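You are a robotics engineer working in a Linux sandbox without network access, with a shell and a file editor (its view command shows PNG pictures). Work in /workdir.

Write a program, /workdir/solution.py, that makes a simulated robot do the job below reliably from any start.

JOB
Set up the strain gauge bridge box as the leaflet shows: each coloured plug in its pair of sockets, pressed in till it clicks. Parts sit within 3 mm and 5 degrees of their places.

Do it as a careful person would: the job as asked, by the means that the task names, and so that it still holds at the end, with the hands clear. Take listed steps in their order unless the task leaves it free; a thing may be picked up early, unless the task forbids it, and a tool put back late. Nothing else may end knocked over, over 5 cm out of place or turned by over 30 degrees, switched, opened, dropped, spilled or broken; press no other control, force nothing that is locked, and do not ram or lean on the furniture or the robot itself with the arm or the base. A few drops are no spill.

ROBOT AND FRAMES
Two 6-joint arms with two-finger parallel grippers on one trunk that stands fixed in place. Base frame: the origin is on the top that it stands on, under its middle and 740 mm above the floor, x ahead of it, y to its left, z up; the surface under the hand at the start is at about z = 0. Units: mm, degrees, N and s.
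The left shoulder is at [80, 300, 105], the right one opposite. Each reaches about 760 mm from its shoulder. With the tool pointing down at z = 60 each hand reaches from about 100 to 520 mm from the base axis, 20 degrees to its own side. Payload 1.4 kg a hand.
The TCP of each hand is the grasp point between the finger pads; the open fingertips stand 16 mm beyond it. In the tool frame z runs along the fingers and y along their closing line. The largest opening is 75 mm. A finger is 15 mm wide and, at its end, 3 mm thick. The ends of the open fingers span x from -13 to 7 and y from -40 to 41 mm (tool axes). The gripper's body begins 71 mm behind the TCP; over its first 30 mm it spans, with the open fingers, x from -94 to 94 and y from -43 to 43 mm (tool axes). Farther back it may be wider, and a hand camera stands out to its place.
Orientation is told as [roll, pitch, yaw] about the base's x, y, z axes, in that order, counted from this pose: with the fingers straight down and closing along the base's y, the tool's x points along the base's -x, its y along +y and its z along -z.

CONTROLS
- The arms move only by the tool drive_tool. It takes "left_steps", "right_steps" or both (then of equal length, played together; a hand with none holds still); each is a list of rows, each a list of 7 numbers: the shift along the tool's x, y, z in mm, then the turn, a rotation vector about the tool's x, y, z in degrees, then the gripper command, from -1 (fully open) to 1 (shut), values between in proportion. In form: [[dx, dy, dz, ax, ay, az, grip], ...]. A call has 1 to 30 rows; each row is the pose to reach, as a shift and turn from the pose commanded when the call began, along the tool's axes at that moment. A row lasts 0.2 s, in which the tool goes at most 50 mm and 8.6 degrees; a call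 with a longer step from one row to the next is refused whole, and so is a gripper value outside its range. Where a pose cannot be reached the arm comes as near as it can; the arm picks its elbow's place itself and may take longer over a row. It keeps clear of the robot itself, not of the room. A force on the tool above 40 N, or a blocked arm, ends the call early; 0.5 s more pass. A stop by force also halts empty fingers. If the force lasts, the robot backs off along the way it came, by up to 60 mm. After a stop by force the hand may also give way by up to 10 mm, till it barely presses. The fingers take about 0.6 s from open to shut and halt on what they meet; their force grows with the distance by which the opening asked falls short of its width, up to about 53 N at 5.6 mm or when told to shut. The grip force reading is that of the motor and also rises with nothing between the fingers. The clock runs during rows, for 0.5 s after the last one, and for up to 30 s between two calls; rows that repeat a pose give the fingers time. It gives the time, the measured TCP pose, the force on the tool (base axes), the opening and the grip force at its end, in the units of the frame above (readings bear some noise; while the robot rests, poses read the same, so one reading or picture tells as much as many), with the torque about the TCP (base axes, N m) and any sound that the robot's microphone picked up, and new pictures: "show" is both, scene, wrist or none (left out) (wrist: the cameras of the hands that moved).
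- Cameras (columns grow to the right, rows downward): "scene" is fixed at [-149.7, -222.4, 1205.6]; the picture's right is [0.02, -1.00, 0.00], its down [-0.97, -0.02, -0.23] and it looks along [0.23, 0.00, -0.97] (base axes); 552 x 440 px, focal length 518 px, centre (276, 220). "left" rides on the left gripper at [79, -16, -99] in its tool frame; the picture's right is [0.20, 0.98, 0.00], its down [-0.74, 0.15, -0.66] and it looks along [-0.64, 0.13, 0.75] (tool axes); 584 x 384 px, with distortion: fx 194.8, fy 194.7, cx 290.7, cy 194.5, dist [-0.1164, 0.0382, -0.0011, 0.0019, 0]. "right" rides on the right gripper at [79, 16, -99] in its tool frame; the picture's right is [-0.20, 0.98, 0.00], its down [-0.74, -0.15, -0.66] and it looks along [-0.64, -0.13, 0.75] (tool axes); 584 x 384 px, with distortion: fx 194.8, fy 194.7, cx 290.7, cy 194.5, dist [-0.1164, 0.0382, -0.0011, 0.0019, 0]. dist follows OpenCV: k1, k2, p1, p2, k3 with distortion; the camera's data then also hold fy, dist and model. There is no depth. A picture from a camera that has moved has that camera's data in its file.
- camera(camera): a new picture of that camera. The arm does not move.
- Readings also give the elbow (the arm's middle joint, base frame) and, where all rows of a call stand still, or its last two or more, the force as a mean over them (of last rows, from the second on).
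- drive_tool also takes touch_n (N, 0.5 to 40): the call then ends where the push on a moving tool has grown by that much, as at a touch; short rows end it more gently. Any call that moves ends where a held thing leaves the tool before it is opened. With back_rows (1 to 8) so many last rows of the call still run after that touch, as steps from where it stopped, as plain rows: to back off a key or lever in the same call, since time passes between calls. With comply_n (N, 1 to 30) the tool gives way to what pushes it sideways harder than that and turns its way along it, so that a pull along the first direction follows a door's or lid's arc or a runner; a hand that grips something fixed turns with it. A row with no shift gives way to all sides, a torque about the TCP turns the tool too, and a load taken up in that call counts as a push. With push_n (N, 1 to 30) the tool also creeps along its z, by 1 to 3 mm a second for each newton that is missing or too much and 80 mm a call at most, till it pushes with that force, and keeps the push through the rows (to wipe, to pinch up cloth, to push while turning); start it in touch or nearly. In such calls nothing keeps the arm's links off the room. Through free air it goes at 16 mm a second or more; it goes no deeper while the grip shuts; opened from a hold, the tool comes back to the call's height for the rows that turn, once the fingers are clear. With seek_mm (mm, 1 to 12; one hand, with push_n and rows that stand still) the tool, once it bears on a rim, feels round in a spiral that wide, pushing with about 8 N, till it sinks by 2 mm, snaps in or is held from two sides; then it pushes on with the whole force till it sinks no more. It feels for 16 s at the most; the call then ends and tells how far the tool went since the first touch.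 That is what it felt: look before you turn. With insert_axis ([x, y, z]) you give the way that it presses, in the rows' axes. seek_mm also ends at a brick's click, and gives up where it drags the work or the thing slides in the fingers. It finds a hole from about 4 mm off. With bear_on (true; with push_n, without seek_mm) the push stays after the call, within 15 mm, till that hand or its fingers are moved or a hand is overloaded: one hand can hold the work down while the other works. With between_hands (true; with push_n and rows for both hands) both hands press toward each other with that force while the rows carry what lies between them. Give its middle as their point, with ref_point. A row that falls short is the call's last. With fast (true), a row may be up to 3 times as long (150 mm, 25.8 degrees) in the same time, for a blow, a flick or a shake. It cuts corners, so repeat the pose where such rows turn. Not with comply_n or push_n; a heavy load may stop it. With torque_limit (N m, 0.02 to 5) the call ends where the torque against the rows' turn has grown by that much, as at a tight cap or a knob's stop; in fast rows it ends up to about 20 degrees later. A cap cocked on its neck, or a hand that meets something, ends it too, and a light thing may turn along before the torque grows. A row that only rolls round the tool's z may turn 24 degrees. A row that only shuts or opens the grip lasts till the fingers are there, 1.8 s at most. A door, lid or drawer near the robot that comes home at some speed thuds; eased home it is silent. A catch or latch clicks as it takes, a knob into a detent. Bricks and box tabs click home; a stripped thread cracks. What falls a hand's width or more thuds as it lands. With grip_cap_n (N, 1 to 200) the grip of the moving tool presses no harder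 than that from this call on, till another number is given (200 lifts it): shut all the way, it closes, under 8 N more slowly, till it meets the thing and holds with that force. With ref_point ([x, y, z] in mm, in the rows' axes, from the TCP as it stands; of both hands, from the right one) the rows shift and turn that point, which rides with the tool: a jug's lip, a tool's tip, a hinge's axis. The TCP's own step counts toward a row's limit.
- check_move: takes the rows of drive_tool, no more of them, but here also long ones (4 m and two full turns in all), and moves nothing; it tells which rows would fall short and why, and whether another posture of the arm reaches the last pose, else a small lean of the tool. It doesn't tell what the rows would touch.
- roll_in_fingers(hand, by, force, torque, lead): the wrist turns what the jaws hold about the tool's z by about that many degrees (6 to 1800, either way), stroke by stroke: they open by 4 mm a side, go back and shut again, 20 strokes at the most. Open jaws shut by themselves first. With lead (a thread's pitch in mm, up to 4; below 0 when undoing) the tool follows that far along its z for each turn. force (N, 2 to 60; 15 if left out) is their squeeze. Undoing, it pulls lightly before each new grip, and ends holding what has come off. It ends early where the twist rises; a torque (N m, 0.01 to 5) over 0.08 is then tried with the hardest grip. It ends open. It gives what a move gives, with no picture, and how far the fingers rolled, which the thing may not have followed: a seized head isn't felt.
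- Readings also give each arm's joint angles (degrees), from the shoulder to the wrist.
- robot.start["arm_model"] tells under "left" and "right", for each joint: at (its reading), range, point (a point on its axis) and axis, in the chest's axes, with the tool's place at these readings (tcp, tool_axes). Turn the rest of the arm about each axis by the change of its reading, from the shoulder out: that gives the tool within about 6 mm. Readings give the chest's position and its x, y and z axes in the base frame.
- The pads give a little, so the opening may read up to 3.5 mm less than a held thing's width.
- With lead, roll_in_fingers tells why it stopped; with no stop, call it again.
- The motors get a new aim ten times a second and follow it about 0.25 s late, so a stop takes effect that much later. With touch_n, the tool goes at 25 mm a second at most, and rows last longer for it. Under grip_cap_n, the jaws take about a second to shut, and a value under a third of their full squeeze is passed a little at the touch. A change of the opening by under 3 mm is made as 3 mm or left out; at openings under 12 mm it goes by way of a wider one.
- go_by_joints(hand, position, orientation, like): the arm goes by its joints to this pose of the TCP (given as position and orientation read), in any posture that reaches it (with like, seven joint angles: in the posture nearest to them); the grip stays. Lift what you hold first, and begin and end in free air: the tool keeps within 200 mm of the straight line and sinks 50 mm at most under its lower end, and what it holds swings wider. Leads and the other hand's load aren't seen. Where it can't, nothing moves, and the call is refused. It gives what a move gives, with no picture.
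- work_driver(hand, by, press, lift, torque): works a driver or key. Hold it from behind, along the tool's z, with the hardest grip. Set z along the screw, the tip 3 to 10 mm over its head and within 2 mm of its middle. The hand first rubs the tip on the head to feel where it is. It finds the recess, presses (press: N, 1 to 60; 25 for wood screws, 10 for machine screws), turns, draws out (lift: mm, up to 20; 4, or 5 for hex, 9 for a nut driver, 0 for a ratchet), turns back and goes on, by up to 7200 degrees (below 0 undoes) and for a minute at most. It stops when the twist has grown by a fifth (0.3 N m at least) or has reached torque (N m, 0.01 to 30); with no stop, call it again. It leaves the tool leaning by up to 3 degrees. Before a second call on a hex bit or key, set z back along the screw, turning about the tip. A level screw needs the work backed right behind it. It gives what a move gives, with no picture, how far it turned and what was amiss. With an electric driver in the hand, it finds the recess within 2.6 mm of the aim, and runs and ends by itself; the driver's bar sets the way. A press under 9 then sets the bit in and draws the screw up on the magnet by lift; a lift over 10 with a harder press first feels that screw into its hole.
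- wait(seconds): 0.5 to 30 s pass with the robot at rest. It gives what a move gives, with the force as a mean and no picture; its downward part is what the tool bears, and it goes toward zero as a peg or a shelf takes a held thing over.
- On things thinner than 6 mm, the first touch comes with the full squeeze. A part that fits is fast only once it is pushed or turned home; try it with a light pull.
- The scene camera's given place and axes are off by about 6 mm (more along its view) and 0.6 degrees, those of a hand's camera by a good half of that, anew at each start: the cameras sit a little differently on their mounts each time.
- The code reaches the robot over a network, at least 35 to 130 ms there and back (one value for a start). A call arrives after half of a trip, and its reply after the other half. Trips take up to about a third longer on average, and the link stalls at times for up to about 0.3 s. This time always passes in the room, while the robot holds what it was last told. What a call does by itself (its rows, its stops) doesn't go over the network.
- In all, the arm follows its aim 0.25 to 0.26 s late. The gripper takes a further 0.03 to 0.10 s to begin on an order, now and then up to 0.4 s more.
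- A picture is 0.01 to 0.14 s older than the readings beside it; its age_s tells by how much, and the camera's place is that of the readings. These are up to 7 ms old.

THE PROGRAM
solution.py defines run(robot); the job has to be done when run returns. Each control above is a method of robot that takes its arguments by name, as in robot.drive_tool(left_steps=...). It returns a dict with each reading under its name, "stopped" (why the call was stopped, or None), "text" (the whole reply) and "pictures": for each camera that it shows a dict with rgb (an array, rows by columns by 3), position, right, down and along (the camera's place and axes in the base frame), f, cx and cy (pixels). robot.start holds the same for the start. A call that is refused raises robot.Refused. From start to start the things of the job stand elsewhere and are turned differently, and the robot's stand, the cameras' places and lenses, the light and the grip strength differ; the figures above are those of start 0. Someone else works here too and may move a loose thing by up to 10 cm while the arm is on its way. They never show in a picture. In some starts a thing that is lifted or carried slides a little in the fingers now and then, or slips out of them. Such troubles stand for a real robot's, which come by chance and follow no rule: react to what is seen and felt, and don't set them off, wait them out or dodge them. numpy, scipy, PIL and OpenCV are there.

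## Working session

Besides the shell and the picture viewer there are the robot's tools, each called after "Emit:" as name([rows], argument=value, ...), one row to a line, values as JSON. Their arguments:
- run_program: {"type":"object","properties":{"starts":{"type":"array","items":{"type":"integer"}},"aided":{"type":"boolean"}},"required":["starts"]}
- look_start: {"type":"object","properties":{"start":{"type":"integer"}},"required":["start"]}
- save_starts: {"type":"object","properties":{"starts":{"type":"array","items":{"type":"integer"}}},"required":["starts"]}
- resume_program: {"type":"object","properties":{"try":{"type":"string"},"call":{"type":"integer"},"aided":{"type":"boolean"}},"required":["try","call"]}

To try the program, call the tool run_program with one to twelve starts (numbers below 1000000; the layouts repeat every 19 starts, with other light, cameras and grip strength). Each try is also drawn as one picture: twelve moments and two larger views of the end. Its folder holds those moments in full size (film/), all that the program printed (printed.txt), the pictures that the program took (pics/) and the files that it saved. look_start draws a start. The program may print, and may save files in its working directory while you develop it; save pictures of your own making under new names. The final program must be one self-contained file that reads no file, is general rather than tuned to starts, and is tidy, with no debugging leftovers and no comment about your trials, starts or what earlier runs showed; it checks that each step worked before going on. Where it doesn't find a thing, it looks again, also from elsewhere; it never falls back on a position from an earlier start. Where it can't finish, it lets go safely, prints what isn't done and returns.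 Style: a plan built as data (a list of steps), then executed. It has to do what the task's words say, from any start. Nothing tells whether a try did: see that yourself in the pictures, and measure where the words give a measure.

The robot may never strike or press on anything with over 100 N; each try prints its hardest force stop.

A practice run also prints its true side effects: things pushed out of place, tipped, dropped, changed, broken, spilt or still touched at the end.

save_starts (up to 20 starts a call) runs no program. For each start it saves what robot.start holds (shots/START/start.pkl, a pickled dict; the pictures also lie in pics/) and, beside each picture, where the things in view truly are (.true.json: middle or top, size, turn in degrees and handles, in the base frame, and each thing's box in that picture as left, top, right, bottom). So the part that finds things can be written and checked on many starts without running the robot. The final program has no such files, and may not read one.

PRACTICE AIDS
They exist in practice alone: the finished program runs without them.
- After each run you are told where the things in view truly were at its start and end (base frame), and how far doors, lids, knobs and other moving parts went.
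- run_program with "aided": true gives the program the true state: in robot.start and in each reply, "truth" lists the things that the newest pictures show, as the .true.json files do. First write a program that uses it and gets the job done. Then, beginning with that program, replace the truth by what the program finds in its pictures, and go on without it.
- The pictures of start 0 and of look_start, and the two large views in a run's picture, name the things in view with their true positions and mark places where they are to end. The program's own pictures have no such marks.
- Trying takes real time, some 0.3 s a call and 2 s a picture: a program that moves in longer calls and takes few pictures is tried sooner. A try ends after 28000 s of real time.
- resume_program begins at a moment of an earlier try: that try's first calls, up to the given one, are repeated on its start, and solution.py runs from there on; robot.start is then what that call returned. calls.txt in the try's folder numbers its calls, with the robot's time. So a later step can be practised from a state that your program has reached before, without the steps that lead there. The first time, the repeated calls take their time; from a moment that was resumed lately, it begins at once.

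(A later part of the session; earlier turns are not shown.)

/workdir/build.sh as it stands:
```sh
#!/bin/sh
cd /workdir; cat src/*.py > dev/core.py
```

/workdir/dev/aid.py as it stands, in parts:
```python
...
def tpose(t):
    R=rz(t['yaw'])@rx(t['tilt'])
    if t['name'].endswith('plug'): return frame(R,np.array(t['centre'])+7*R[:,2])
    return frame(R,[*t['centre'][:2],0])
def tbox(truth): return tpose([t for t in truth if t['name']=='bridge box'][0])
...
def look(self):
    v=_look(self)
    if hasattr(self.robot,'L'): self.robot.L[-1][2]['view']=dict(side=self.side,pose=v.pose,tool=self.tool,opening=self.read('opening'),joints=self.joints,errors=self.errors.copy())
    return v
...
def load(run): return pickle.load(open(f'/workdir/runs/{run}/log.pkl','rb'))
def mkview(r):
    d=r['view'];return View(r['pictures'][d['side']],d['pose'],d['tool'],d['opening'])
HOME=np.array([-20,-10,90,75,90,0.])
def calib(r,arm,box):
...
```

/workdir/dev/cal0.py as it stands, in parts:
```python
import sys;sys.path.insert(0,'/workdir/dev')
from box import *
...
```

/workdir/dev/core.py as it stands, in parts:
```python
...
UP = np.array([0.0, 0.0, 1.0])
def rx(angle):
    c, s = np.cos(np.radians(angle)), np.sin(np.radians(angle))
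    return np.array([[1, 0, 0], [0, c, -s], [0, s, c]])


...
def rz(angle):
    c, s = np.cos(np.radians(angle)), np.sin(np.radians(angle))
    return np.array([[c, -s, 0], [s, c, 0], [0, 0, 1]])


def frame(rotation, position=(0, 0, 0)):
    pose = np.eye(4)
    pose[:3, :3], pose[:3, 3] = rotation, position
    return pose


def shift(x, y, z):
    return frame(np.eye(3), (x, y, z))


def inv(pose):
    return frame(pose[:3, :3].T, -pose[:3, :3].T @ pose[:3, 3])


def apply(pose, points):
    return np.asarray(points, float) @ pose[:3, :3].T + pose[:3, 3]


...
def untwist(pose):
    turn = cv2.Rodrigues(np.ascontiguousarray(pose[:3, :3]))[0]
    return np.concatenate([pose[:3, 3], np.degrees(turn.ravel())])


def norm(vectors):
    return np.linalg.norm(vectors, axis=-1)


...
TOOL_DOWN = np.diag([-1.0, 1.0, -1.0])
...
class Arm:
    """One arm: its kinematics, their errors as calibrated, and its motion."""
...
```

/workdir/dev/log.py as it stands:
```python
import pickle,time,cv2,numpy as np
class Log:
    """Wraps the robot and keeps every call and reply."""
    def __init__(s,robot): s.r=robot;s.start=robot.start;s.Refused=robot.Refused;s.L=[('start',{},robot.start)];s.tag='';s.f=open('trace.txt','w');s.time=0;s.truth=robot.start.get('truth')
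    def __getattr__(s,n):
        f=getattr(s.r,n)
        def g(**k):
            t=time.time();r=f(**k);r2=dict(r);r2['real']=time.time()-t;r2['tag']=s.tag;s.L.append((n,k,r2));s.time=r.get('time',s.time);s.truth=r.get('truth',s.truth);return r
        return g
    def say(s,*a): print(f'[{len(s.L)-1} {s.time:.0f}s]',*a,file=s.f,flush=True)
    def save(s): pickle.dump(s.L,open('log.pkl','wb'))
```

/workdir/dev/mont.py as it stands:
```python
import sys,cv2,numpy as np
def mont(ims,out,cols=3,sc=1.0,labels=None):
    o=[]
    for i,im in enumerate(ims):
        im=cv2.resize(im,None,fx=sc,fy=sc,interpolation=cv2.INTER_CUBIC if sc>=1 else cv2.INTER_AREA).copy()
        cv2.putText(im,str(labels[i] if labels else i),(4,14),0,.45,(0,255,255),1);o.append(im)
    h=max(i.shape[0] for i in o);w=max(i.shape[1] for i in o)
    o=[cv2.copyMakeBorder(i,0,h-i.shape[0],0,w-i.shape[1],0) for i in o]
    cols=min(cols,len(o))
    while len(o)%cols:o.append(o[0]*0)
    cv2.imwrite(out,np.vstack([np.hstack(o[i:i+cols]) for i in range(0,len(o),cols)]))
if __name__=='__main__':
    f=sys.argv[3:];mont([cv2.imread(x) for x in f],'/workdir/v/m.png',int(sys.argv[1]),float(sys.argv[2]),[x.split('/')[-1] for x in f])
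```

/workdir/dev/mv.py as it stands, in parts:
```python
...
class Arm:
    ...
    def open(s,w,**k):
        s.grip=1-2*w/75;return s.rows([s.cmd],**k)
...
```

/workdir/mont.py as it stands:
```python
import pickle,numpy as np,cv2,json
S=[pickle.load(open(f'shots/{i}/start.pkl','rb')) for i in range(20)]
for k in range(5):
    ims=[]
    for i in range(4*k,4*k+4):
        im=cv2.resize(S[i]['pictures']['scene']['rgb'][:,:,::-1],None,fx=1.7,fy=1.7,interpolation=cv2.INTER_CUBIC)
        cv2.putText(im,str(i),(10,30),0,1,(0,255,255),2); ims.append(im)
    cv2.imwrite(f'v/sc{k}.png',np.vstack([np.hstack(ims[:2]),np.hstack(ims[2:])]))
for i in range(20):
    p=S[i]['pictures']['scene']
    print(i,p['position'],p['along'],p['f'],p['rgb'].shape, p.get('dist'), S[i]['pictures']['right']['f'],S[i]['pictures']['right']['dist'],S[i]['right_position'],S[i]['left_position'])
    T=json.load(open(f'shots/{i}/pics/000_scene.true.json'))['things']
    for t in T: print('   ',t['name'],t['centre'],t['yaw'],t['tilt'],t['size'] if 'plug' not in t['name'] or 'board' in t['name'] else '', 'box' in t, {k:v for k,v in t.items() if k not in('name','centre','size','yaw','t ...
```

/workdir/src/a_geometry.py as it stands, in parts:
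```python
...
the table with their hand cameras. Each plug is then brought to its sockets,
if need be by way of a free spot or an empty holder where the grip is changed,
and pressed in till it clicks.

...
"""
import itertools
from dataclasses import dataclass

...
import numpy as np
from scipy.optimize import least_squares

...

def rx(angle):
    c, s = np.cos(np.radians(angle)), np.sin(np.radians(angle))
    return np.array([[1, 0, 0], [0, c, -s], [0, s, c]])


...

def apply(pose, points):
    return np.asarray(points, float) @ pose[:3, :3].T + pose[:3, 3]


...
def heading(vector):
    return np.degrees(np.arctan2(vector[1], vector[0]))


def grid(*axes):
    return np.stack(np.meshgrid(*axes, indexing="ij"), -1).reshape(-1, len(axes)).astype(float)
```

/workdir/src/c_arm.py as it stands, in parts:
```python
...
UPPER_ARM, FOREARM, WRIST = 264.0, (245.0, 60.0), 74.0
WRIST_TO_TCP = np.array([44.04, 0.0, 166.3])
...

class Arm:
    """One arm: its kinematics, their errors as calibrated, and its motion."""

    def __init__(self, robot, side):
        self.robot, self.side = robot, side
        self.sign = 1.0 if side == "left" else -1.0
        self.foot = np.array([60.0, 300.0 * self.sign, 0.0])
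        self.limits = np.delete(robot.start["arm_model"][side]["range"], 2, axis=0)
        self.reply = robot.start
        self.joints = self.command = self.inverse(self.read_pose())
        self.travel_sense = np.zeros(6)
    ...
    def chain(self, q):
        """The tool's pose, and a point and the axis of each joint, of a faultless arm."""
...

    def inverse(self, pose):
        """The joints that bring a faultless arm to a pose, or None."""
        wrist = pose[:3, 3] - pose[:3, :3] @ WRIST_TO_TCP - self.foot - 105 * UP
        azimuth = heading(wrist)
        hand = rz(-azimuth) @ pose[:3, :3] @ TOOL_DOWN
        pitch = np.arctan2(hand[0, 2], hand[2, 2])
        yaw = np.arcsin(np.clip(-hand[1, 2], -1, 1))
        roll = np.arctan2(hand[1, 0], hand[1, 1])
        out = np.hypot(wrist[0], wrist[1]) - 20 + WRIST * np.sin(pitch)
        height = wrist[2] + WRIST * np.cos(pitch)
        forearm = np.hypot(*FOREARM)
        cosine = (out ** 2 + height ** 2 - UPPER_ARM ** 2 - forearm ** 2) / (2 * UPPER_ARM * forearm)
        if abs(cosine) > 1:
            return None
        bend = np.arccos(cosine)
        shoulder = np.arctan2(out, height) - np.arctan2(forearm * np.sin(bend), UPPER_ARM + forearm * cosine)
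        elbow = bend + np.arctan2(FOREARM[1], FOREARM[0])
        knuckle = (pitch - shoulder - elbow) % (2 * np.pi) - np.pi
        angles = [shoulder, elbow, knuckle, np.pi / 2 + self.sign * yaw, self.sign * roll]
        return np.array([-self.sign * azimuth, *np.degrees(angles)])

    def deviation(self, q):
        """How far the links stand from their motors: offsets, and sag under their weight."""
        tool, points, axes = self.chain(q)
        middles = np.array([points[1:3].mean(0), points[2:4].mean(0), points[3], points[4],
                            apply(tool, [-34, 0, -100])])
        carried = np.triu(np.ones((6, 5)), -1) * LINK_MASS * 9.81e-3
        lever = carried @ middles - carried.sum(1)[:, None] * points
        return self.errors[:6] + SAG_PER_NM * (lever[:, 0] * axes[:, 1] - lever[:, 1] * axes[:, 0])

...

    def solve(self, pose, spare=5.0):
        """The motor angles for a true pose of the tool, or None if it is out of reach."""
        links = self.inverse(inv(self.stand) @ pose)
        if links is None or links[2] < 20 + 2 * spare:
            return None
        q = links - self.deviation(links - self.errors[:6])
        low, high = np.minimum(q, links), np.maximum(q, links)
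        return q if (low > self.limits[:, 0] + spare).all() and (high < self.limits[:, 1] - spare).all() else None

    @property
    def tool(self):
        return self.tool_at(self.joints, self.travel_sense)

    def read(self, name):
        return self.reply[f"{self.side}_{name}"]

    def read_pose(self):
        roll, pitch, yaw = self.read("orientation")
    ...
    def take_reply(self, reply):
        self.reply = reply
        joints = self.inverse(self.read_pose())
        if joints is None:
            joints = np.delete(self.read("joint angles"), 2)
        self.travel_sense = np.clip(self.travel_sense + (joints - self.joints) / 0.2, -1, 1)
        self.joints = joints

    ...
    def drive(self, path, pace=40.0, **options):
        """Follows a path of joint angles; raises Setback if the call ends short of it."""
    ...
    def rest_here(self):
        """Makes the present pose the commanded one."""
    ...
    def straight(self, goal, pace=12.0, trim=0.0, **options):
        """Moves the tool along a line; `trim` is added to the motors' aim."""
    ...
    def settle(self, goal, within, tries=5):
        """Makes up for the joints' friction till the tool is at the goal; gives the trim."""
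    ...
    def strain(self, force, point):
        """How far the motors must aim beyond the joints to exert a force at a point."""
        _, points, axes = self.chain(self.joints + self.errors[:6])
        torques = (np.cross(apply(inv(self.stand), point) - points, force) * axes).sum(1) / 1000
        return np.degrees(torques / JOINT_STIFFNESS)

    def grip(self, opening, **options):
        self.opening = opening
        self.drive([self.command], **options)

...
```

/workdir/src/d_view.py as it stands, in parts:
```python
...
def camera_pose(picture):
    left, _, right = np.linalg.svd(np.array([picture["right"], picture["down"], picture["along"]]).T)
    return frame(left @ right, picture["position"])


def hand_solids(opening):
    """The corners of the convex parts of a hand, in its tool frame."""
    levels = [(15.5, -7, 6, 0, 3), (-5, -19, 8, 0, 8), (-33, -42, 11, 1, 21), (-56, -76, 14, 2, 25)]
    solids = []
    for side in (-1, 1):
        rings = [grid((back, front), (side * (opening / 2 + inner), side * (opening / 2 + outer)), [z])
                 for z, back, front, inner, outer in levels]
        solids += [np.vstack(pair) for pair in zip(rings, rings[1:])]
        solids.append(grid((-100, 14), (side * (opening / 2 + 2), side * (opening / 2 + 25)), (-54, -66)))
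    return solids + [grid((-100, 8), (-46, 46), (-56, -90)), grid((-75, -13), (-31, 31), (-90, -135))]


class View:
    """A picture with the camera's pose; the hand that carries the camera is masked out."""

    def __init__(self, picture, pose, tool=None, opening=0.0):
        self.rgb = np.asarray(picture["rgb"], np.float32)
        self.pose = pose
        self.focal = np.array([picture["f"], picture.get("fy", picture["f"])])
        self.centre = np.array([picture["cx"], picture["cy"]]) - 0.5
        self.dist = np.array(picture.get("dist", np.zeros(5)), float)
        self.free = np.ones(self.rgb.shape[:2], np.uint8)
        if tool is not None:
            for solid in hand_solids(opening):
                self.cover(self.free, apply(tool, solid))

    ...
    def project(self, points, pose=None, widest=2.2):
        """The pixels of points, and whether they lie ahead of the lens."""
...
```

```bash
cd /workdir && python3 dev/mont.py 2 1.3 start0/pics/000_scene.png start0/pics/000_right.png && python3 - <<'E'
import json,glob
import numpy as np
for s in range(19):
    T={}
    for f in glob.glob(f'shots/{s}/pics/*.true.json'):
        d=json.load(open(f))
        L=d if isinstance(d,list) else d.get('things',d)
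        for t in L: T[(t['name'],tuple(np.round(t['centre'])))]=t
    b=[t for t in T.values() if t['name']=='bridge box']
    print(s,'box',[(np.round(t['centre'][:2]).astype(int).tolist(),round(t['yaw'])) for t in b],len([1 for t in T.values() if t['name'].endswith('plug')]),' '.join(f"{t['name'][:3]}({t['centre'][0]:.0f},{t['centre'][1]:.0f},{t['centre'][2]:.0f};{t['yaw']:.0f},{t.get('tilt',0):.0f})" for t in T.values() if t['name'].endswith('plug') and abs(t.get('tilt',0))>20))
E
```

```text
0 box [([228, -300], -80)] 11 yel(13,-110,8;33,90) whi(369,-193,8;-2,90) bla(52,-476,8;-5,90) gre(404,32,8;96,90) red(255,-684,8;-119,90) bla(331,97,8;32,90) whi(82,-704,8;144,90)
1 box [([361, -203], -53)] 11 yel(178,66,13;-140,102) whi(245,143,10;30,74) bla(672,-280,12;105,98) gre(358,-7,8;-5,90) red(661,-463,8;-39,90) bla(397,-39,8;-33,90) whi(493,-443,11;61,88)
2 box [([313, -156], -83)] 11 yel(281,57,17;-90,69) whi(148,11,8;129,90) bla(348,-454,14;156,90) gre(470,92,8;-34,90) red(326,-554,8;121,90) bla(411,175,12;-99,92) whi(179,-282,8;91,90)
3 box [([285, -255], -90)] 11 yel(149,-109,8;-16,90) whi(86,-140,8;-93,90) bla(158,-486,8;-165,90) gre(124,-3,8;88,90) red(172,-321,8;6,90) bla(409,-164,8;122,90) whi(341,-455,14;-4,90)
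4 box [([285, -155], -90)] 11 yel(395,-38,8;104,90) whi(407,-110,8;120,90) bla(428,-410,8;97,90) gre(351,225,8;-108,90) red(184,-351,10;77,80) bla(437,97,11;-21,88) whi(157,-115,8;-147,90)
5 box [([299, -240], -86)] 11 yel(121,-143,8;15,90) whi(253,85,11;50,84) bla(379,-456,14;130,90) gre(506,27,8;-87,90) red(185,-176,8;-26,90) bla(427,3,12;128,97) whi(231,-584,11;124,83)
6 box [([248, -145], -88)] 11 yel(229,80,14;177,90) whi(381,-79,8;-143,90) bla(399,-320,13;124,103) gre(190,33,14;-136,90) red(380,-429,14;-69,90) bla(373,27,14;-2,90) whi(200,-315,13;-77,86)
7 box [([297, -241], -87)] 11 yel(168,115,8;-45,90) whi(245,-11,14;-81,90) bla(341,-401,10;15,81) gre(472,3,8;-151,90) red(157,-376,8;-167,90) bla(420,-69,13;92,103) whi(412,-567,14;-147,90)
8 box [([285, -155], -90)] 11 yel(147,-85,8;-168,90) whi(380,-2,12;-147,97) bla(413,-224,8;-88,90) gre(186,107,11;70,79) red(155,-290,8;-130,90) bla(408,-100,8;102,90) whi(217,-307,10;10,78)
9 box [([285, -155], -90)] 11 yel(203,90,14;126,90) whi(417,-99,8;115,90) bla(409,-260,8;127,90) gre(180,-210,8;176,90) red(301,-495,11;158,81) bla(152,-12,8;-141,90) whi(165,-303,8;4,90)
10 box [([246, -136], -90)] 11 yel(277,73,17;-75,66) whi(311,175,12;161,99) bla(265,-406,14;-25,90) gre(456,-197,8;116,90) red(391,-93,8;82,90) bla(47,87,8;-88,90) whi(213,-330,10;26,77)
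11 box [([270, -248], -100)] 11 yel(343,36,17;90,68) whi(435,24,11;-147,85) bla(128,-515,8;-93,90) gre(426,114,8;-30,90) red(429,-493,12;21,93) bla(234,135,8;20,90) whi(306,-644,8;-69,90)
12 box [([382, -191], -45)] 11 yel(124,64,8;166,90) whi(83,-125,8;105,90) bla(360,-370,8;156,90) gre(198,157,8;-73,90) red(605,-453,10;-151,81) bla(253,101,14;92,90) whi(543,-161,8;-51,90)
13 box [([276, -71], -90)] 11 yel(194,121,12;13,90) whi(247,359,8;86,90) bla(163,-239,8;75,90) gre(408,182,14;67,90) red(368,-390,11;-109,87) bla(420,24,8;72,90) whi(367,-304,14;-6,90)
14 box [([294, -208], -94)] 11 yel(145,-169,8;-41,90) whi(424,-52,8;70,90) bla(384,-388,14;68,90) gre(144,-19,8;44,90) red(409,-479,13;121,98) bla(258,196,8;45,90) whi(338,-619,8;-121,90)
15 box [([258, -176], -88)] 11 yel(450,190,8;-149,90) whi(401,33,14;-9,90) bla(407,-414,14;131,99) gre(150,54,8;-17,90) red(403,-298,10;22,78) bla(292,237,8;132,90) whi(222,-534,8;-146,90)
16 box [([258, -44], -83)] 11 yel(570,206,8;-46,90) whi(394,41,8;133,90) bla(201,-375,13;-154,95) gre(37,121,8;-62,90) red(206,-234,14;-4,90) bla(495,214,8;-2,90) whi(313,-454,8;-151,90)
17 box [([206, -228], -92)] 11 yel(187,33,14;-97,90) whi(179,117,12;-130,97) bla(352,-318,8;163,90) gre(374,63,12;72,98) red(333,-484,14;73,90) bla(345,-93,8;87,90) whi(90,-448,8;-5,90)
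18 box [([292, -272], -88)] 11 yel(267,-100,10;175,75) whi(107,-128,8;71,90) bla(346,-658,8;-118,90) gre(274,54,14;-150,90) red(158,-215,8;114,90) bla(286,131,8;-132,90) whi(126,-401,8;51,90)
```

View /workdir/v/m.png

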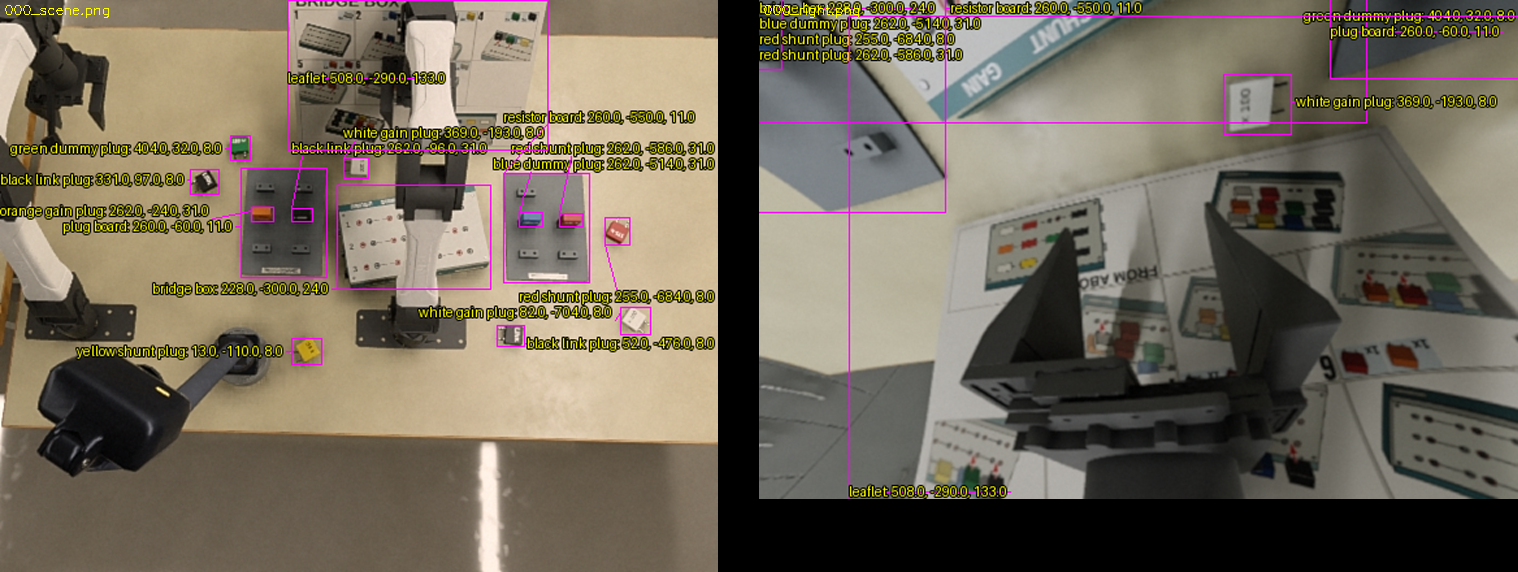

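```bash
cd /workdir && cat > solution.py <<'E'
import sys;sys.path.insert(0,'/workdir/dev')
from aid import *
def run(robot):
    r=Log(robot)
    try: body(r)
    finally: r.save()
def body(r):
    a=Arm(r,'right');a.rest_here();B=tbox(r.truth);T0=r.truth
    a.drive([a.command+[0,-15,5,0,0,0]]);calib(r,a,B)
    def rep(t,M): r.say(t,(a.tool-M)[:3,3].round(1),untwist(inv(M)@a.tool)[3:].round(1),'F',a.read('contact_force'),a.read('opening'),[(k,v) for k,v in a.reply.items() if not k.startswith(('left','right','chest')) and k not in('stopped','text','time','truth','pictures')] or '')
    def tr(n,near,quiet=False):
        r.camera(camera='scene');L=list(r.truth);a.look();L+=r.truth
        t=min([t for t in L if t['name'].startswith(n)],key=lambda t:norm(t['centre']-near[:3,3]));r.say('   truth',n,t['centre'],t['yaw'],t['tilt']);return tpose(t)
    def ins(P,G,n,Fs=(4,8,12,16,20,24,28,32)):
        S=P@G;a.drive([a.solve(shift(0,0,50)@S)]);a.look();a.straight(shift(0,0,19)@S);t=a.settle(shift(0,0,19)@S,.7);rep('hover',S);tr(n,S);r.say('want',P[:3,3]+12*UP)
        a.straight(shift(0,0,10)@S,pace=3,trim=t);rep('z10',S)
        for F in Fs:
            h=min(a.tool[2,3]-S[2,3],10)
            a.drive([a.solve(shift(0,0,h)@S)+a.strain(-F*UP,P[:3,3])],pace=6);rep(f' F{F}',S)
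            if a.reply.get('heard'):break
        tr(n,S)
        a.drive([a.joints],pace=10);rep('relax',S);a.grip(a.read('opening')+10);rep('open',S);a.straight(shift(0,0,50)@S);tr(n,S)
    N=lambda th,flip:frame(rx(-th)@TOOL_DOWN@rz(90 if not flip else -90))@shift(0,0,-9.5)
    def fetch(n,near):
        a.opening=50;a.drive([a.solve(frame(TOOL_DOWN,(250,-300,150)))])
        Q=frame(rz(180)@rx(90),(60,-630,8))
        for k in range(2):
            P=tr(n,shift(*near))
            if P[2,1]<0:P=P@frame(rz(180))
            G=[g for g in(N(90,0),N(90,1)) if a.solve(P@g) is not None and a.solve(Q@g) is not None][0];M=P@G
            a.drive([a.solve(shift(0,0,50)@M,1)+[0,-10,0,0,0,0],a.solve(shift(0,0,40)@M,1)])
        a.straight(M);a.settle(M,1);rep('at',M);a.look();a.grip(0);rep('grip',M)
        a.straight(shift(0,0,40)@M);tr(n,M);M=Q@G;a.drive([a.command+[0,-12,0,0,0,0],a.solve(shift(0,0,120)@M),a.solve(shift(0,0,40)@M)]);a.straight(M);a.settle(M,1,2);rep('put',M);a.grip(50);a.straight(shift(0,0,50)@M);tr(n,M)
        G=frame(rx(-45)@TOOL_DOWN@rz(-90))@shift(0,0,-12.5);M=Q@G;r.say(M@a.mount[:,3])
        a.drive([a.solve(shift(0,0,40)@M)]);Q=tr(n,Q)
        if Q[2,1]<0:Q=Q@frame(rz(180))
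        M=Q@G
        a.straight(shift(0,0,4)@M);a.settle(M,.7);rep('at',M);a.look();a.grip(0);rep('grip',M);a.look()
        a.straight(shift(0,0,130)@M,30);tr(n,a.tool);r.say(apply(a.tool@inv(G),[0,0,-7]));return G
    G=fetch('white',(338,-619,8))
    ins(B@frame(rz(180),(84,34,64)),G,'white')
    G=fetch('black',(384,-388,14))
    Bd=tr('resistor',B)
    ins(Bd@frame(rz(180),(36,-58,38)),G,'black',(2,4))
E
```

```text
(no output)
```

Emit:
run_program(starts=[14], aided=true)

```text
start 14: the program crashed; ended at 37 s after 36 calls; force stops 0; side effects: bridge plug is still touched; picture: runs/008_start14/film.png
truly, at the start (base frame, mm): bridge box middle [294.0, -208.0, 24.0], turned -94.0 degrees; black link plug middle [326.0, 8.0, 31.0], turned -90.0 degrees; blue dummy plug middle [299.0, -411.0, 31.0], turned -92.0 degrees; yellow shunt plug middle [145.0, -169.0, 8.0], turned -41.0 degrees; white gain plug middle [424.0, -52.0, 8.0], turned 70.0 degrees; black link plug middle [384.0, -388.0, 14.0], turned 68.0 degrees; green dummy plug middle [144.0, -19.0, 8.0], turned 44.0 degrees; red shunt plug middle [409.0, -479.0, 13.0], turned 121.0 degrees; orange gain plug middle [326.0, 80.0, 31.0], turned -90.0 degrees; black link plug middle [258.0, 196.0, 8.0], turned 45.0 degrees; red shunt plug middle [296.0, -483.0, 31.0], turned -92.0 degrees; white gain plug middle [338.0, -619.0, 8.0], turned -121.0 degrees; leaflet middle [578.0, -231.0, 133.0], turned -96.0 degrees; resistor board middle [295.0, -447.0, 11.0], turned -92.0 degrees; plug board middle [324.0, 44.0, 11.0], turned -90.0 degrees
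truly, at the end (base frame, mm): bridge box middle [294.0, -208.0, 24.0], turned -94.0 degrees; black link plug middle [326.0, 8.0, 31.0], turned -90.0 degrees; blue dummy plug middle [299.0, -411.0, 31.0], turned -92.0 degrees; yellow shunt plug middle [145.0, -169.0, 8.0], turned -41.0 degrees; white gain plug middle [424.0, -52.0, 8.0], turned 70.0 degrees; black link plug middle [384.0, -388.0, 14.0], turned 68.0 degrees; green dummy plug middle [144.0, -19.0, 8.0], turned 44.0 degrees; red shunt plug middle [409.0, -479.0, 13.0], turned 121.0 degrees; orange gain plug middle [326.0, 80.0, 31.0], turned -90.0 degrees; black link plug middle [258.0, 196.0, 8.0], turned 45.0 degrees; red shunt plug middle [296.0, -483.0, 31.0], turned -92.0 degrees; white gain plug middle [337.0, -618.0, 42.0], turned -121.0 degrees; resistor board middle [295.0, -447.0, 11.0], turned -92.0 degrees; plug board middle [324.0, 44.0, 11.0], turned -90.0 degrees
Traceback (most recent call last):
  File "solution.py", line 5, in run
    try: body(r)
         ~~~~^^^
  File "solution.py", line 40, in body
    G=fetch('white',(338,-619,8))
  File "solution.py", line 33, in fetch
    a.straight(shift(0,0,40)@M);tr(n,M);M=Q@G;a.drive([a.command+[0,-12,0,0,0,0],a.solve(shift(0,0,120)@M),a.solve(shift(0,0,40)@M)]);a.straight(M);a.settle(M,1,2);rep('put',M);a.grip(50);a.straight(shift(0,0,50)@M);tr(n,M)
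                                              ~~~~~~~^^^^^^^^^^^^^^^^^^^^^^^^^^^^^^^^^^^^^^^^^^^^^^^^^^^^^^^^^^^^^^^^^^^^^^^^^^^^^^^^
  File "/workdir/dev/core.py", line 232, in drive
    rows = self.rows_to(path, pace)
  File "/workdir/dev/core.py", line 219, in rows_to
    part = np.linspace(start, goal, count + 1)
TypeError: unsupported operand type(s) for -: 'NoneType' and 'float'
```

```bash
cd /workdir && cat runs/008*/trace.txt
```

```text
[20 23s] cal right 9 [1.24 1.8  2.12 1.57 1.32 1.46 1.22 1.07 1.71] [ 0.   -0.21 -0.89 -0.32  0.39 -0.25 -0.69  0.68  7.26 -0.36 -0.06 -0.04 -1.68  1.03 -4.4  -0.04 -0.46  0.05]
[23 25s]    truth white [338.0, -619.0, 8.0] -121.0 90
[26 29s]    truth white [338.0, -619.0, 8.0] -121.0 90
[31 34s] at [ 0.4  0.1 -0.4] [-0.   0.1  0. ] F [-1.2, 3.0, -0.3] 49.9 
[33 35s] grip [ 0.5 -0.4 -0.5] [-0.   0.1  0. ] F [1.8, -1.6, 0.3] 33.0 
[36 37s]    truth white [337.0, -618.0, 42.0] -121.0 89
```

```bash
cd /workdir && sed -i 's/a.solve(shift(0,0,120)@M),a.solve(shift(0,0,40)@M)/a.solve(shift(0,0,40)@M)+[0,-12,0,0,0,0],a.solve(shift(0,0,40)@M)/' solution.py
```

```text
(no output)
```

Emit:
run_program(starts=[14], aided=true)

```text
start 14: the program crashed; ended at 51 s after 53 calls; force stops 0; side effects: bridge plug is still touched; picture: runs/009_start14/film.png
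truly, at the start (base frame, mm): bridge box middle [294.0, -208.0, 24.0], turned -94.0 degrees; black link plug middle [326.0, 8.0, 31.0], turned -90.0 degrees; blue dummy plug middle [299.0, -411.0, 31.0], turned -92.0 degrees; yellow shunt plug middle [145.0, -169.0, 8.0], turned -41.0 degrees; white gain plug middle [424.0, -52.0, 8.0], turned 70.0 degrees; black link plug middle [384.0, -388.0, 14.0], turned 68.0 degrees; green dummy plug middle [144.0, -19.0, 8.0], turned 44.0 degrees; red shunt plug middle [409.0, -479.0, 13.0], turned 121.0 degrees; orange gain plug middle [326.0, 80.0, 31.0], turned -90.0 degrees; black link plug middle [258.0, 196.0, 8.0], turned 45.0 degrees; red shunt plug middle [296.0, -483.0, 31.0], turned -92.0 degrees; white gain plug middle [338.0, -619.0, 8.0], turned -121.0 degrees; leaflet middle [578.0, -231.0, 133.0], turned -96.0 degrees; resistor board middle [295.0, -447.0, 11.0], turned -92.0 degrees; plug board middle [324.0, 44.0, 11.0], turned -90.0 degrees
truly, at the end (base frame, mm): bridge box middle [294.0, -208.0, 24.0], turned -94.0 degrees; black link plug middle [326.0, 8.0, 31.0], turned -90.0 degrees; blue dummy plug middle [299.0, -411.0, 31.0], turned -92.0 degrees; yellow shunt plug middle [145.0, -169.0, 8.0], turned -41.0 degrees; white gain plug middle [424.0, -52.0, 8.0], turned 70.0 degrees; black link plug middle [384.0, -388.0, 14.0], turned 68.0 degrees; green dummy plug middle [144.0, -19.0, 8.0], turned 44.0 degrees; red shunt plug middle [409.0, -479.0, 13.0], turned 121.0 degrees; orange gain plug middle [326.0, 80.0, 31.0], turned -90.0 degrees; black link plug middle [258.0, 196.0, 8.0], turned 45.0 degrees; red shunt plug middle [296.0, -483.0, 31.0], turned -92.0 degrees; white gain plug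 middle [61.0, -636.0, 134.0], turned -180.0 degrees; plug board middle [324.0, 44.0, 11.0], turned -90.0 degrees; resistor board middle [295.0, -447.0, 11.0], turned -92.0 degrees
Traceback (most recent call last):
  File "solution.py", line 5, in run
    try: body(r)
         ~~~~^^^
  File "solution.py", line 41, in body
    ins(B@frame(rz(180),(84,34,64)),G,'white')
    ~~~^^^^^^^^^^^^^^^^^^^^^^^^^^^^^^^^^^^^^^^
  File "solution.py", line 15, in ins
    S=P@G;a.drive([a.solve(shift(0,0,50)@S)]);a.look();a.straight(shift(0,0,19)@S);t=a.settle(shift(0,0,19)@S,.7);rep('hover',S);tr(n,S);r.say('want',P[:3,3]+12*UP)
          ~~~~~~~^^^^^^^^^^^^^^^^^^^^^^^^^^^^
  File "/workdir/dev/core.py", line 232, in drive
    rows = self.rows_to(path, pace)
  File "/workdir/dev/core.py", line 219, in rows_to
    part = np.linspace(start, goal, count + 1)
TypeError: unsupported operand type(s) for -: 'NoneType' and 'float'
```

```bash
cd /workdir && cat runs/009*/trace.txt
```

```text
[20 23s] cal right 9 [0.88 1.4  1.7  1.44 0.92 2.14 2.02 1.12 0.91] [-0.   -0.16 -0.82 -0.4   0.36 -0.31 -0.64  0.58  7.55 -0.38 -0.08 -0.06 -1.94  1.21 -3.66 -0.02 -0.45 -0.  ]
[23 25s]    truth white [338.0, -619.0, 8.0] -121.0 90
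[26 29s]    truth white [338.0, -619.0, 8.0] -121.0 90
[29 32s] at [0.1 0.7 0.2] [-0.1 -0.1 -0.1] F [0.6, 0.1, 0.5] 49.9 
[31 34s] grip [-0.2  0.5 -0.6] [ 0.   0.1 -0. ] F [1.3, -0.8, 1.5] 33.0 
[34 35s]    truth white [339.0, -619.0, 45.0] -121.0 90
[37 41s] put [-0.5  0.4  0.1] [-0.   0.1 -0.1] F [-0.2, 2.7, 0.9] 33.0 
[41 43s]    truth white [60.0, -637.0, 8.0] -180.0 90
[41 43s] [  74.01 -502.27   32.53    1.  ]
[44 45s]    truth white [60.0, -637.0, 8.0] -180.0 90
[47 48s] at [-0.2  0.1  0.3] [-0.  -0.2 -0.1] F [-0.4, -1.2, 1.5] 50.2 
[49 49s] grip [-0.5 -0.5  0.5] [ 0.1 -0.4 -0.1] F [-0.5, -0.2, 1.0] 33.0 
[53 50s]    truth white [61.0, -636.0, 134.0] -180.0 89
[53 50s] [  58.74 -634.64  134.38]
```

```bash
cd /workdir
python3 - <<'E'
import pickle,numpy as np
s=pickle.load(open('shots/0/start.pkl','rb'))
print(s['arm_model']['right']['range'],s['arm_model']['left']['range'])
E
ls runs/009_start14/pics | grep png | tr '\n' ' '; cd runs/009_start14/pics; python3 /workdir/dev/mont.py 3 1 $(ls *right.png | tail -9)
```

```text
[[-148.0, 173.0], [-88.0, 118.0], [0.0, 0.0], [2.0, 175.0], [-88.0, 88.0], [2.0, 178.0], [-118.0, 118.0]] [[-148.0, 173.0], [-88.0, 118.0], [0.0, 0.0], [2.0, 175.0], [-88.0, 88.0], [2.0, 178.0], [-118.0, 118.0]]
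000_left.png 000_right.png 000_scene.png 004_right.png 007_right.png 009_right.png 011_right.png 014_right.png 016_right.png 019_right.png 021_right.png 023_right.png 026_scene.png 027_right.png 029_scene.png 030_right.png 034_right.png 038_scene.png 039_right.png 046_scene.png 047_right.png 049_scene.png 050_right.png 054_right.png 056_right.png 059_scene.png 060_right.png 
```

View /workdir/v/m.png

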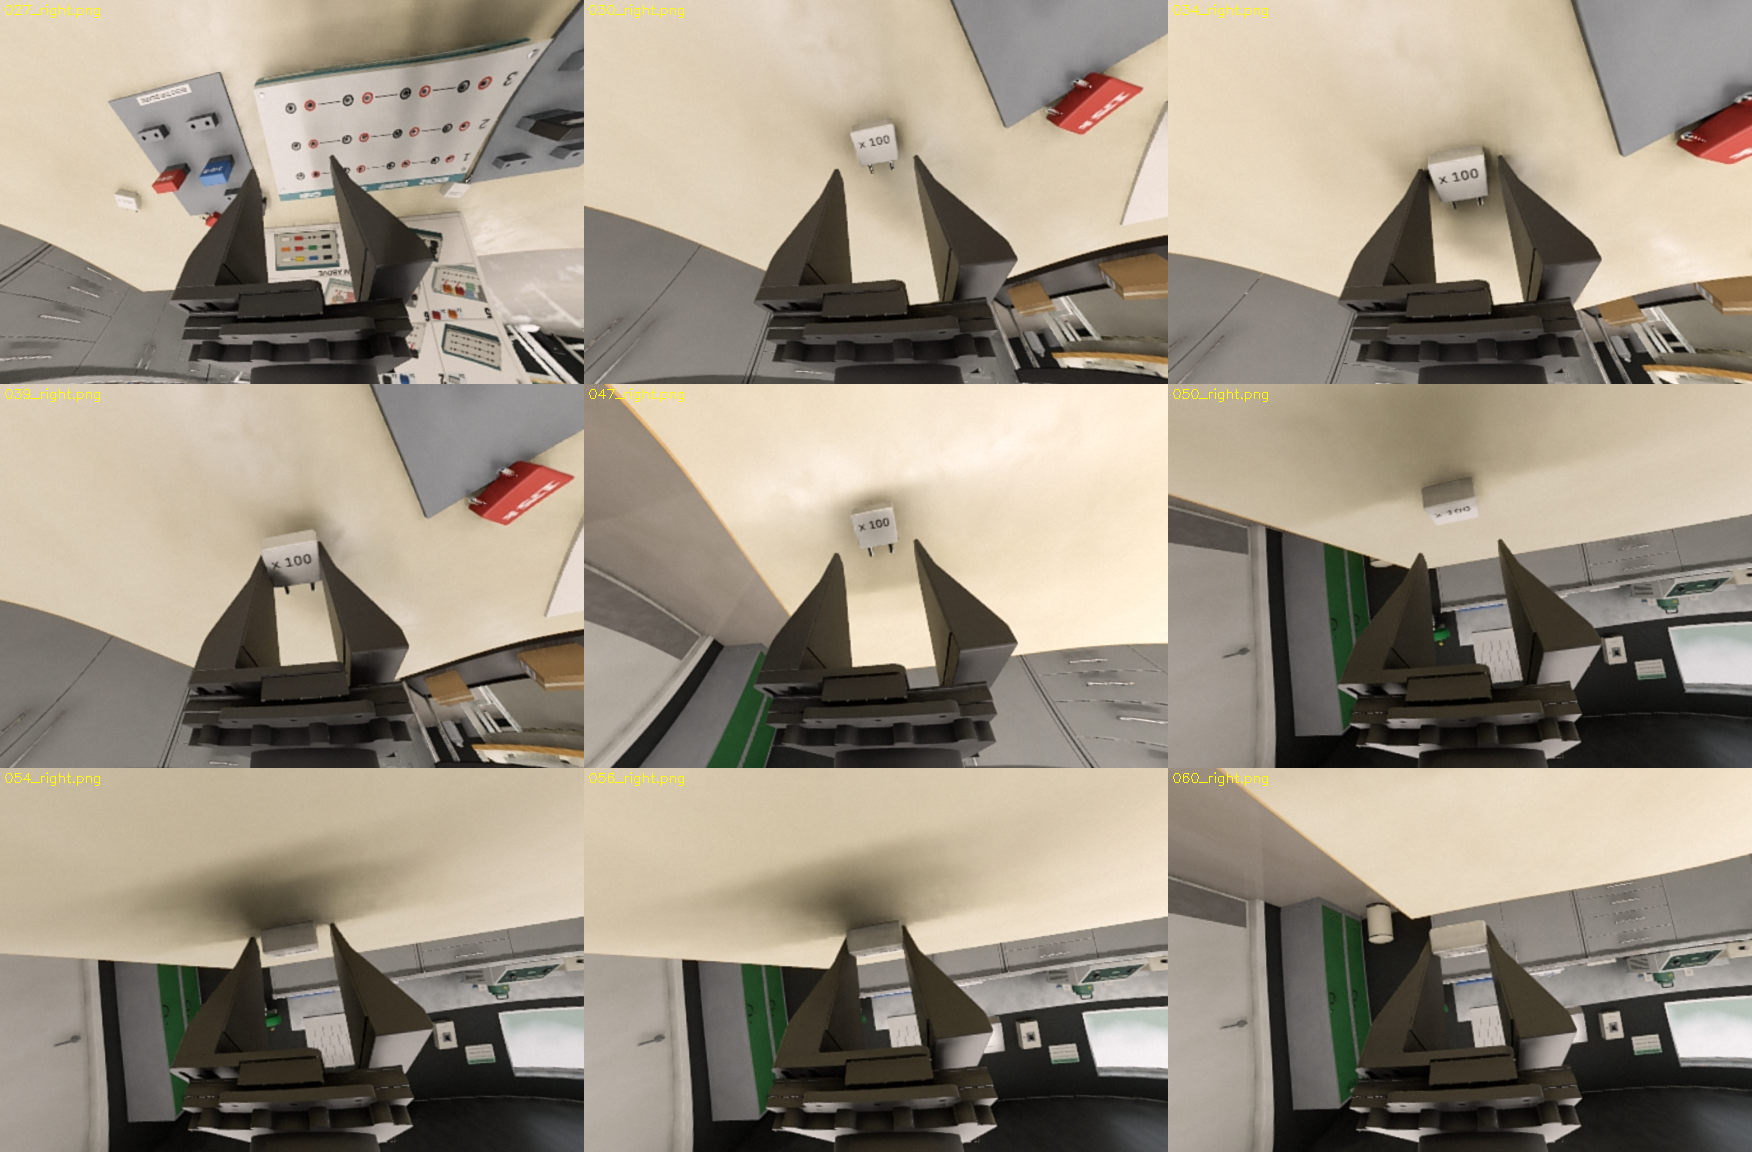

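```bash
cd /workdir && python3 - <<'E'
import re
p='src/a_geometry.py';s=open(p).read()
a=s.index('def rx(angle):');b=s.index('def apply(')
s=s[:a]+'''def turn_in_plane(i, j, angle):
    """Rotations that turn axis i toward axis j, for one angle or an array of them."""
    c, s = np.cos(np.radians(angle)), np.sin(np.radians(angle))
    turn = np.zeros(np.shape(angle) + (3, 3))
    turn[..., i, i], turn[..., j, i], turn[..., i, j], turn[..., j, j] = c, s, -s, c
    turn[..., 3 - i - j, 3 - i - j] = 1
    return turn


rx, ry, rz = (functools.partial(turn_in_plane, *plane) for plane in ((1, 2), (2, 0), (0, 1)))


def frame(rotation, position=(0, 0, 0)):
    pose = np.zeros(np.shape(rotation)[:-2] + (4, 4))
    pose[..., :3, :3], pose[..., :3, 3], pose[..., 3, 3] = rotation, position, 1
    return pose


def shift(x, y, z):
    return frame(np.eye(3), (x, y, z))


'''+s[b:]
s=s.replace('import itertools\n','import functools\nimport itertools\n').replace('from scipy.optimize','from numpy.linalg import inv\nfrom scipy.optimize')
s=s.replace('np.arctan2(vector[1], vector[0])','np.arctan2(vector[..., 1], vector[..., 0])')
s=s.replace('''if need be by way of a free spot or an empty holder where the grip is changed,
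and pressed in till it clicks.''','''passing from hand to hand where the grip has to change, and is pressed in till
it clicks.''')
s+='''def block(xs, ys, zs):
    """A solid: eight corners, ordered like those of this box between pairs of limits."""
    return grid(xs, ys, zs)


def skin(solid, spacing):
    """Points spread over the faces of a solid."""
    corners = solid.reshape(2, 2, 2, 3)
    counts = [int(norm(np.diff(corners, axis=axis)).max() / spacing) + 2 for axis in range(3)]
    parts = grid(*(np.linspace(0, 1, count) for count in counts))
    parts = parts[(parts % 1 == 0).any(1)]
    return np.abs(1 - grid(*[(0, 1)] * 3) - parts[:, None]).prod(2) @ solid


FACES = np.array([[0, 1, 3, 2], [4, 5, 7, 6], [0, 1, 5, 4], [2, 3, 7, 6], [0, 2, 6, 4], [1, 3, 7, 5]])


class Obstacles:
    """Convex solids, kept as the planes of their faces."""

    def __init__(self, solids):
        solids = np.array(solids)
        faces = solids[:, FACES].transpose(2, 1, 0, 3)
        normals = np.cross(faces[2] - faces[0], faces[3] - faces[1])
        outward = np.sign((normals * (faces.mean(0) - solids.mean(1))).sum(2))
        self.normals = (normals * (outward / norm(normals))[..., None]).astype(np.float32)
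        self.offsets = (self.normals * faces).sum(3).max(0)[..., None].astype(np.float32)

    def distance(self, points):
        """At most the distance from each point to the nearest solid; below zero inside it."""
        return (self.normals @ np.asarray(points, np.float32).T - self.offsets).max(0).min(0)


'''
open(p,'w').write(s)

p='src/c_arm.py';s=open(p).read()
a=s.index('    def inverse(');b=s.index('    def deviation(')
s=s[:a]+'''    def inverse(self, pose):
        """The joints that bring a faultless arm to a pose or poses; stretched out if too far."""
        wrist = pose[..., :3, 3] - pose[..., :3, :3] @ WRIST_TO_TCP - self.foot - 105 * UP
        azimuth = heading(wrist)
        hand = rz(-azimuth) @ pose[..., :3, :3] @ TOOL_DOWN
        pitch = np.arctan2(hand[..., 0, 2], hand[..., 2, 2])
        yaw = np.arcsin(np.clip(-hand[..., 1, 2], -1, 1))
        roll = np.arctan2(hand[..., 1, 0], hand[..., 1, 1])
        out = norm(wrist[..., :2]) - 20 + WRIST * np.sin(pitch)
        height = wrist[..., 2] + WRIST * np.cos(pitch)
        forearm = np.hypot(*FOREARM)
        cosine = (out ** 2 + height ** 2 - UPPER_ARM ** 2 - forearm ** 2) / (2 * UPPER_ARM * forearm)
        bend = np.arccos(np.clip(cosine, -1, 1))
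        shoulder = np.arctan2(out, height) - np.arctan2(forearm * np.sin(bend), UPPER_ARM + forearm * np.cos(bend))
        elbow = bend + np.arctan2(FOREARM[1], FOREARM[0])
        knuckle = (pitch - shoulder - elbow) % (2 * np.pi) - np.pi
        angles = np.degrees([shoulder, elbow, knuckle, np.pi / 2 + self.sign * yaw, self.sign * roll])
        return np.stack([-self.sign * azimuth, *angles], -1)

'''+s[b:]
a=s.index('    def solve(');b=s.index('    @property')
s=s[:a]+'''    def leeway(self, pose):
        """How far the joints stay from their limits at a true pose or poses of the tool."""
        links = self.inverse(inv(self.stand) @ pose)
        low, high = self.limits[:, 0] + np.maximum(self.errors[:6], 0), self.limits[:, 1] + np.minimum(self.errors[:6], 0)
        return np.minimum(np.minimum(links - low, high - links).min(-1), (links[..., 2] - 20) / 2)

    def solve(self, pose, spare=4.0):
        """The motor angles for a true pose of the tool, or None if it is out of reach."""
        if self.leeway(pose) < spare:
            return None
        links = self.inverse(inv(self.stand) @ pose)
        return links - self.deviation(links - self.errors[:6])

    def links(self, q):
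        """The poses of the upper arm, the forearm, the wrist and the tool."""
        q = q + self.errors[:6]
        tool, points, _ = self.chain(q)
        turns = rz(-self.sign * q[0]) @ ry(np.cumsum(q[1:4]) - [0, 90, 180])
        return [*(self.stand @ frame(turns, points[1:4])), self.stand @ tool]

    def solids(self):
        *links, _ = self.links(self.joints)
        return ([apply(pose, solid) for pose, solid in zip(links, LINK_SOLIDS)]
                + [apply(self.tool, solid) for solid in hand_solids(self.read("opening"))])

'''+s[b:]
s=s.replace('''        if joints is None:
            joints = np.delete(self.read("joint angles"), 2)
''','')
s=s.replace('''

class Arm:''','''LINK_SOLIDS = [block((-38, 38), (-42, 42), (-38, UPPER_ARM + 38)),
               block((-38, 280), (-40, 40), (22, 98)),
               block((-35, 88), (-36, 36), (-WRIST - 34, 20))]
LINK_SKINS = [skin(solid, 35) for solid in LINK_SOLIDS]

# Sections through a finger: z, the x of its back and front, its inner and outer face.
FINGER = [(16, -8, 7, 0, 3), (-5, -20, 8, 0, 8), (-33, -42, 11, 1, 21), (-56, -76, 14, 2, 25)]
PALM = [block((-100, 8), (-46, 46), (-56, -90)), block((-75, -13), (-31, 31), (-90, -135))]
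BACK_OF_HAND = [block((-76, -12), (-32, 32), (-135, -215)), block((-13, 80), (-22, 22), (-100, -135)),
                block((70, 105), (-34, 34), (-89, -126))]


def hand_solids(opening):
    """The convex parts of a hand, in its tool frame."""
    solids = []
    for side in (-1, 1):
        rings = [grid((back, front), (side * (opening / 2 + inner), side * (opening / 2 + outer)), [z])
                 for z, back, front, inner, outer in FINGER]
        solids += [np.vstack(pair) for pair in zip(rings, rings[1:])]
        solids.append(block((-100, 14), (side * (opening / 2 + 2), side * (opening / 2 + 25)), (-54, -66)))
    return solids + PALM + BACK_OF_HAND


@functools.cache
def hand_skin(opening):
    return np.vstack([skin(solid, min(5 - solid[:, 2].mean() / 5, 24)) for solid in hand_solids(opening)])


class Arm:''',1)
open(p,'w').write(s)
p='src/d_view.py';s=open(p).read()
a=s.index('def hand_solids');b=s.index('class View')
s=s[:a]+s[b:]
s=s.replace('for solid in hand_solids(opening):','for solid in hand_solids(opening)[:-len(BACK_OF_HAND)]:')
open(p,'w').write(s)
E
sed -i 's/0.25, 0.5, 0.0\])LINK/0.25, 0.5, 0.0])\nLINK/' src/c_arm.py; ./build.sh
cat > t.py <<'E'
import sys;sys.path.insert(0,'/workdir/dev')
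from aid import *
from mont import mont
class R: pass
ims=[]
for s in (3,5,7,8,11,13):
    r=R();r.start=pickle.load(open(f'shots/{s}/start.pkl','rb'))
    pic=r.start['pictures']['scene'];v=View(pic,camera_pose(pic))
    im=cv2.resize(pic['rgb'][...,::-1].astype(np.uint8),None,fx=2,fy=2)
    for side in('left','right'):
        a=Arm(r,side)
        for so in a.solids():
            px,_=v.project(so);cv2.polylines(im,[cv2.convexHull((px*2).astype(np.int32))],True,(0,255,0),1)
    ims.append(im)
mont(ims,'v/m.png',3,.58)
print(len(hand_skin(30)),[len(x) for x in LINK_SKINS])
E
python3 t.py
```

```text
1254 [140, 140, 82]
```

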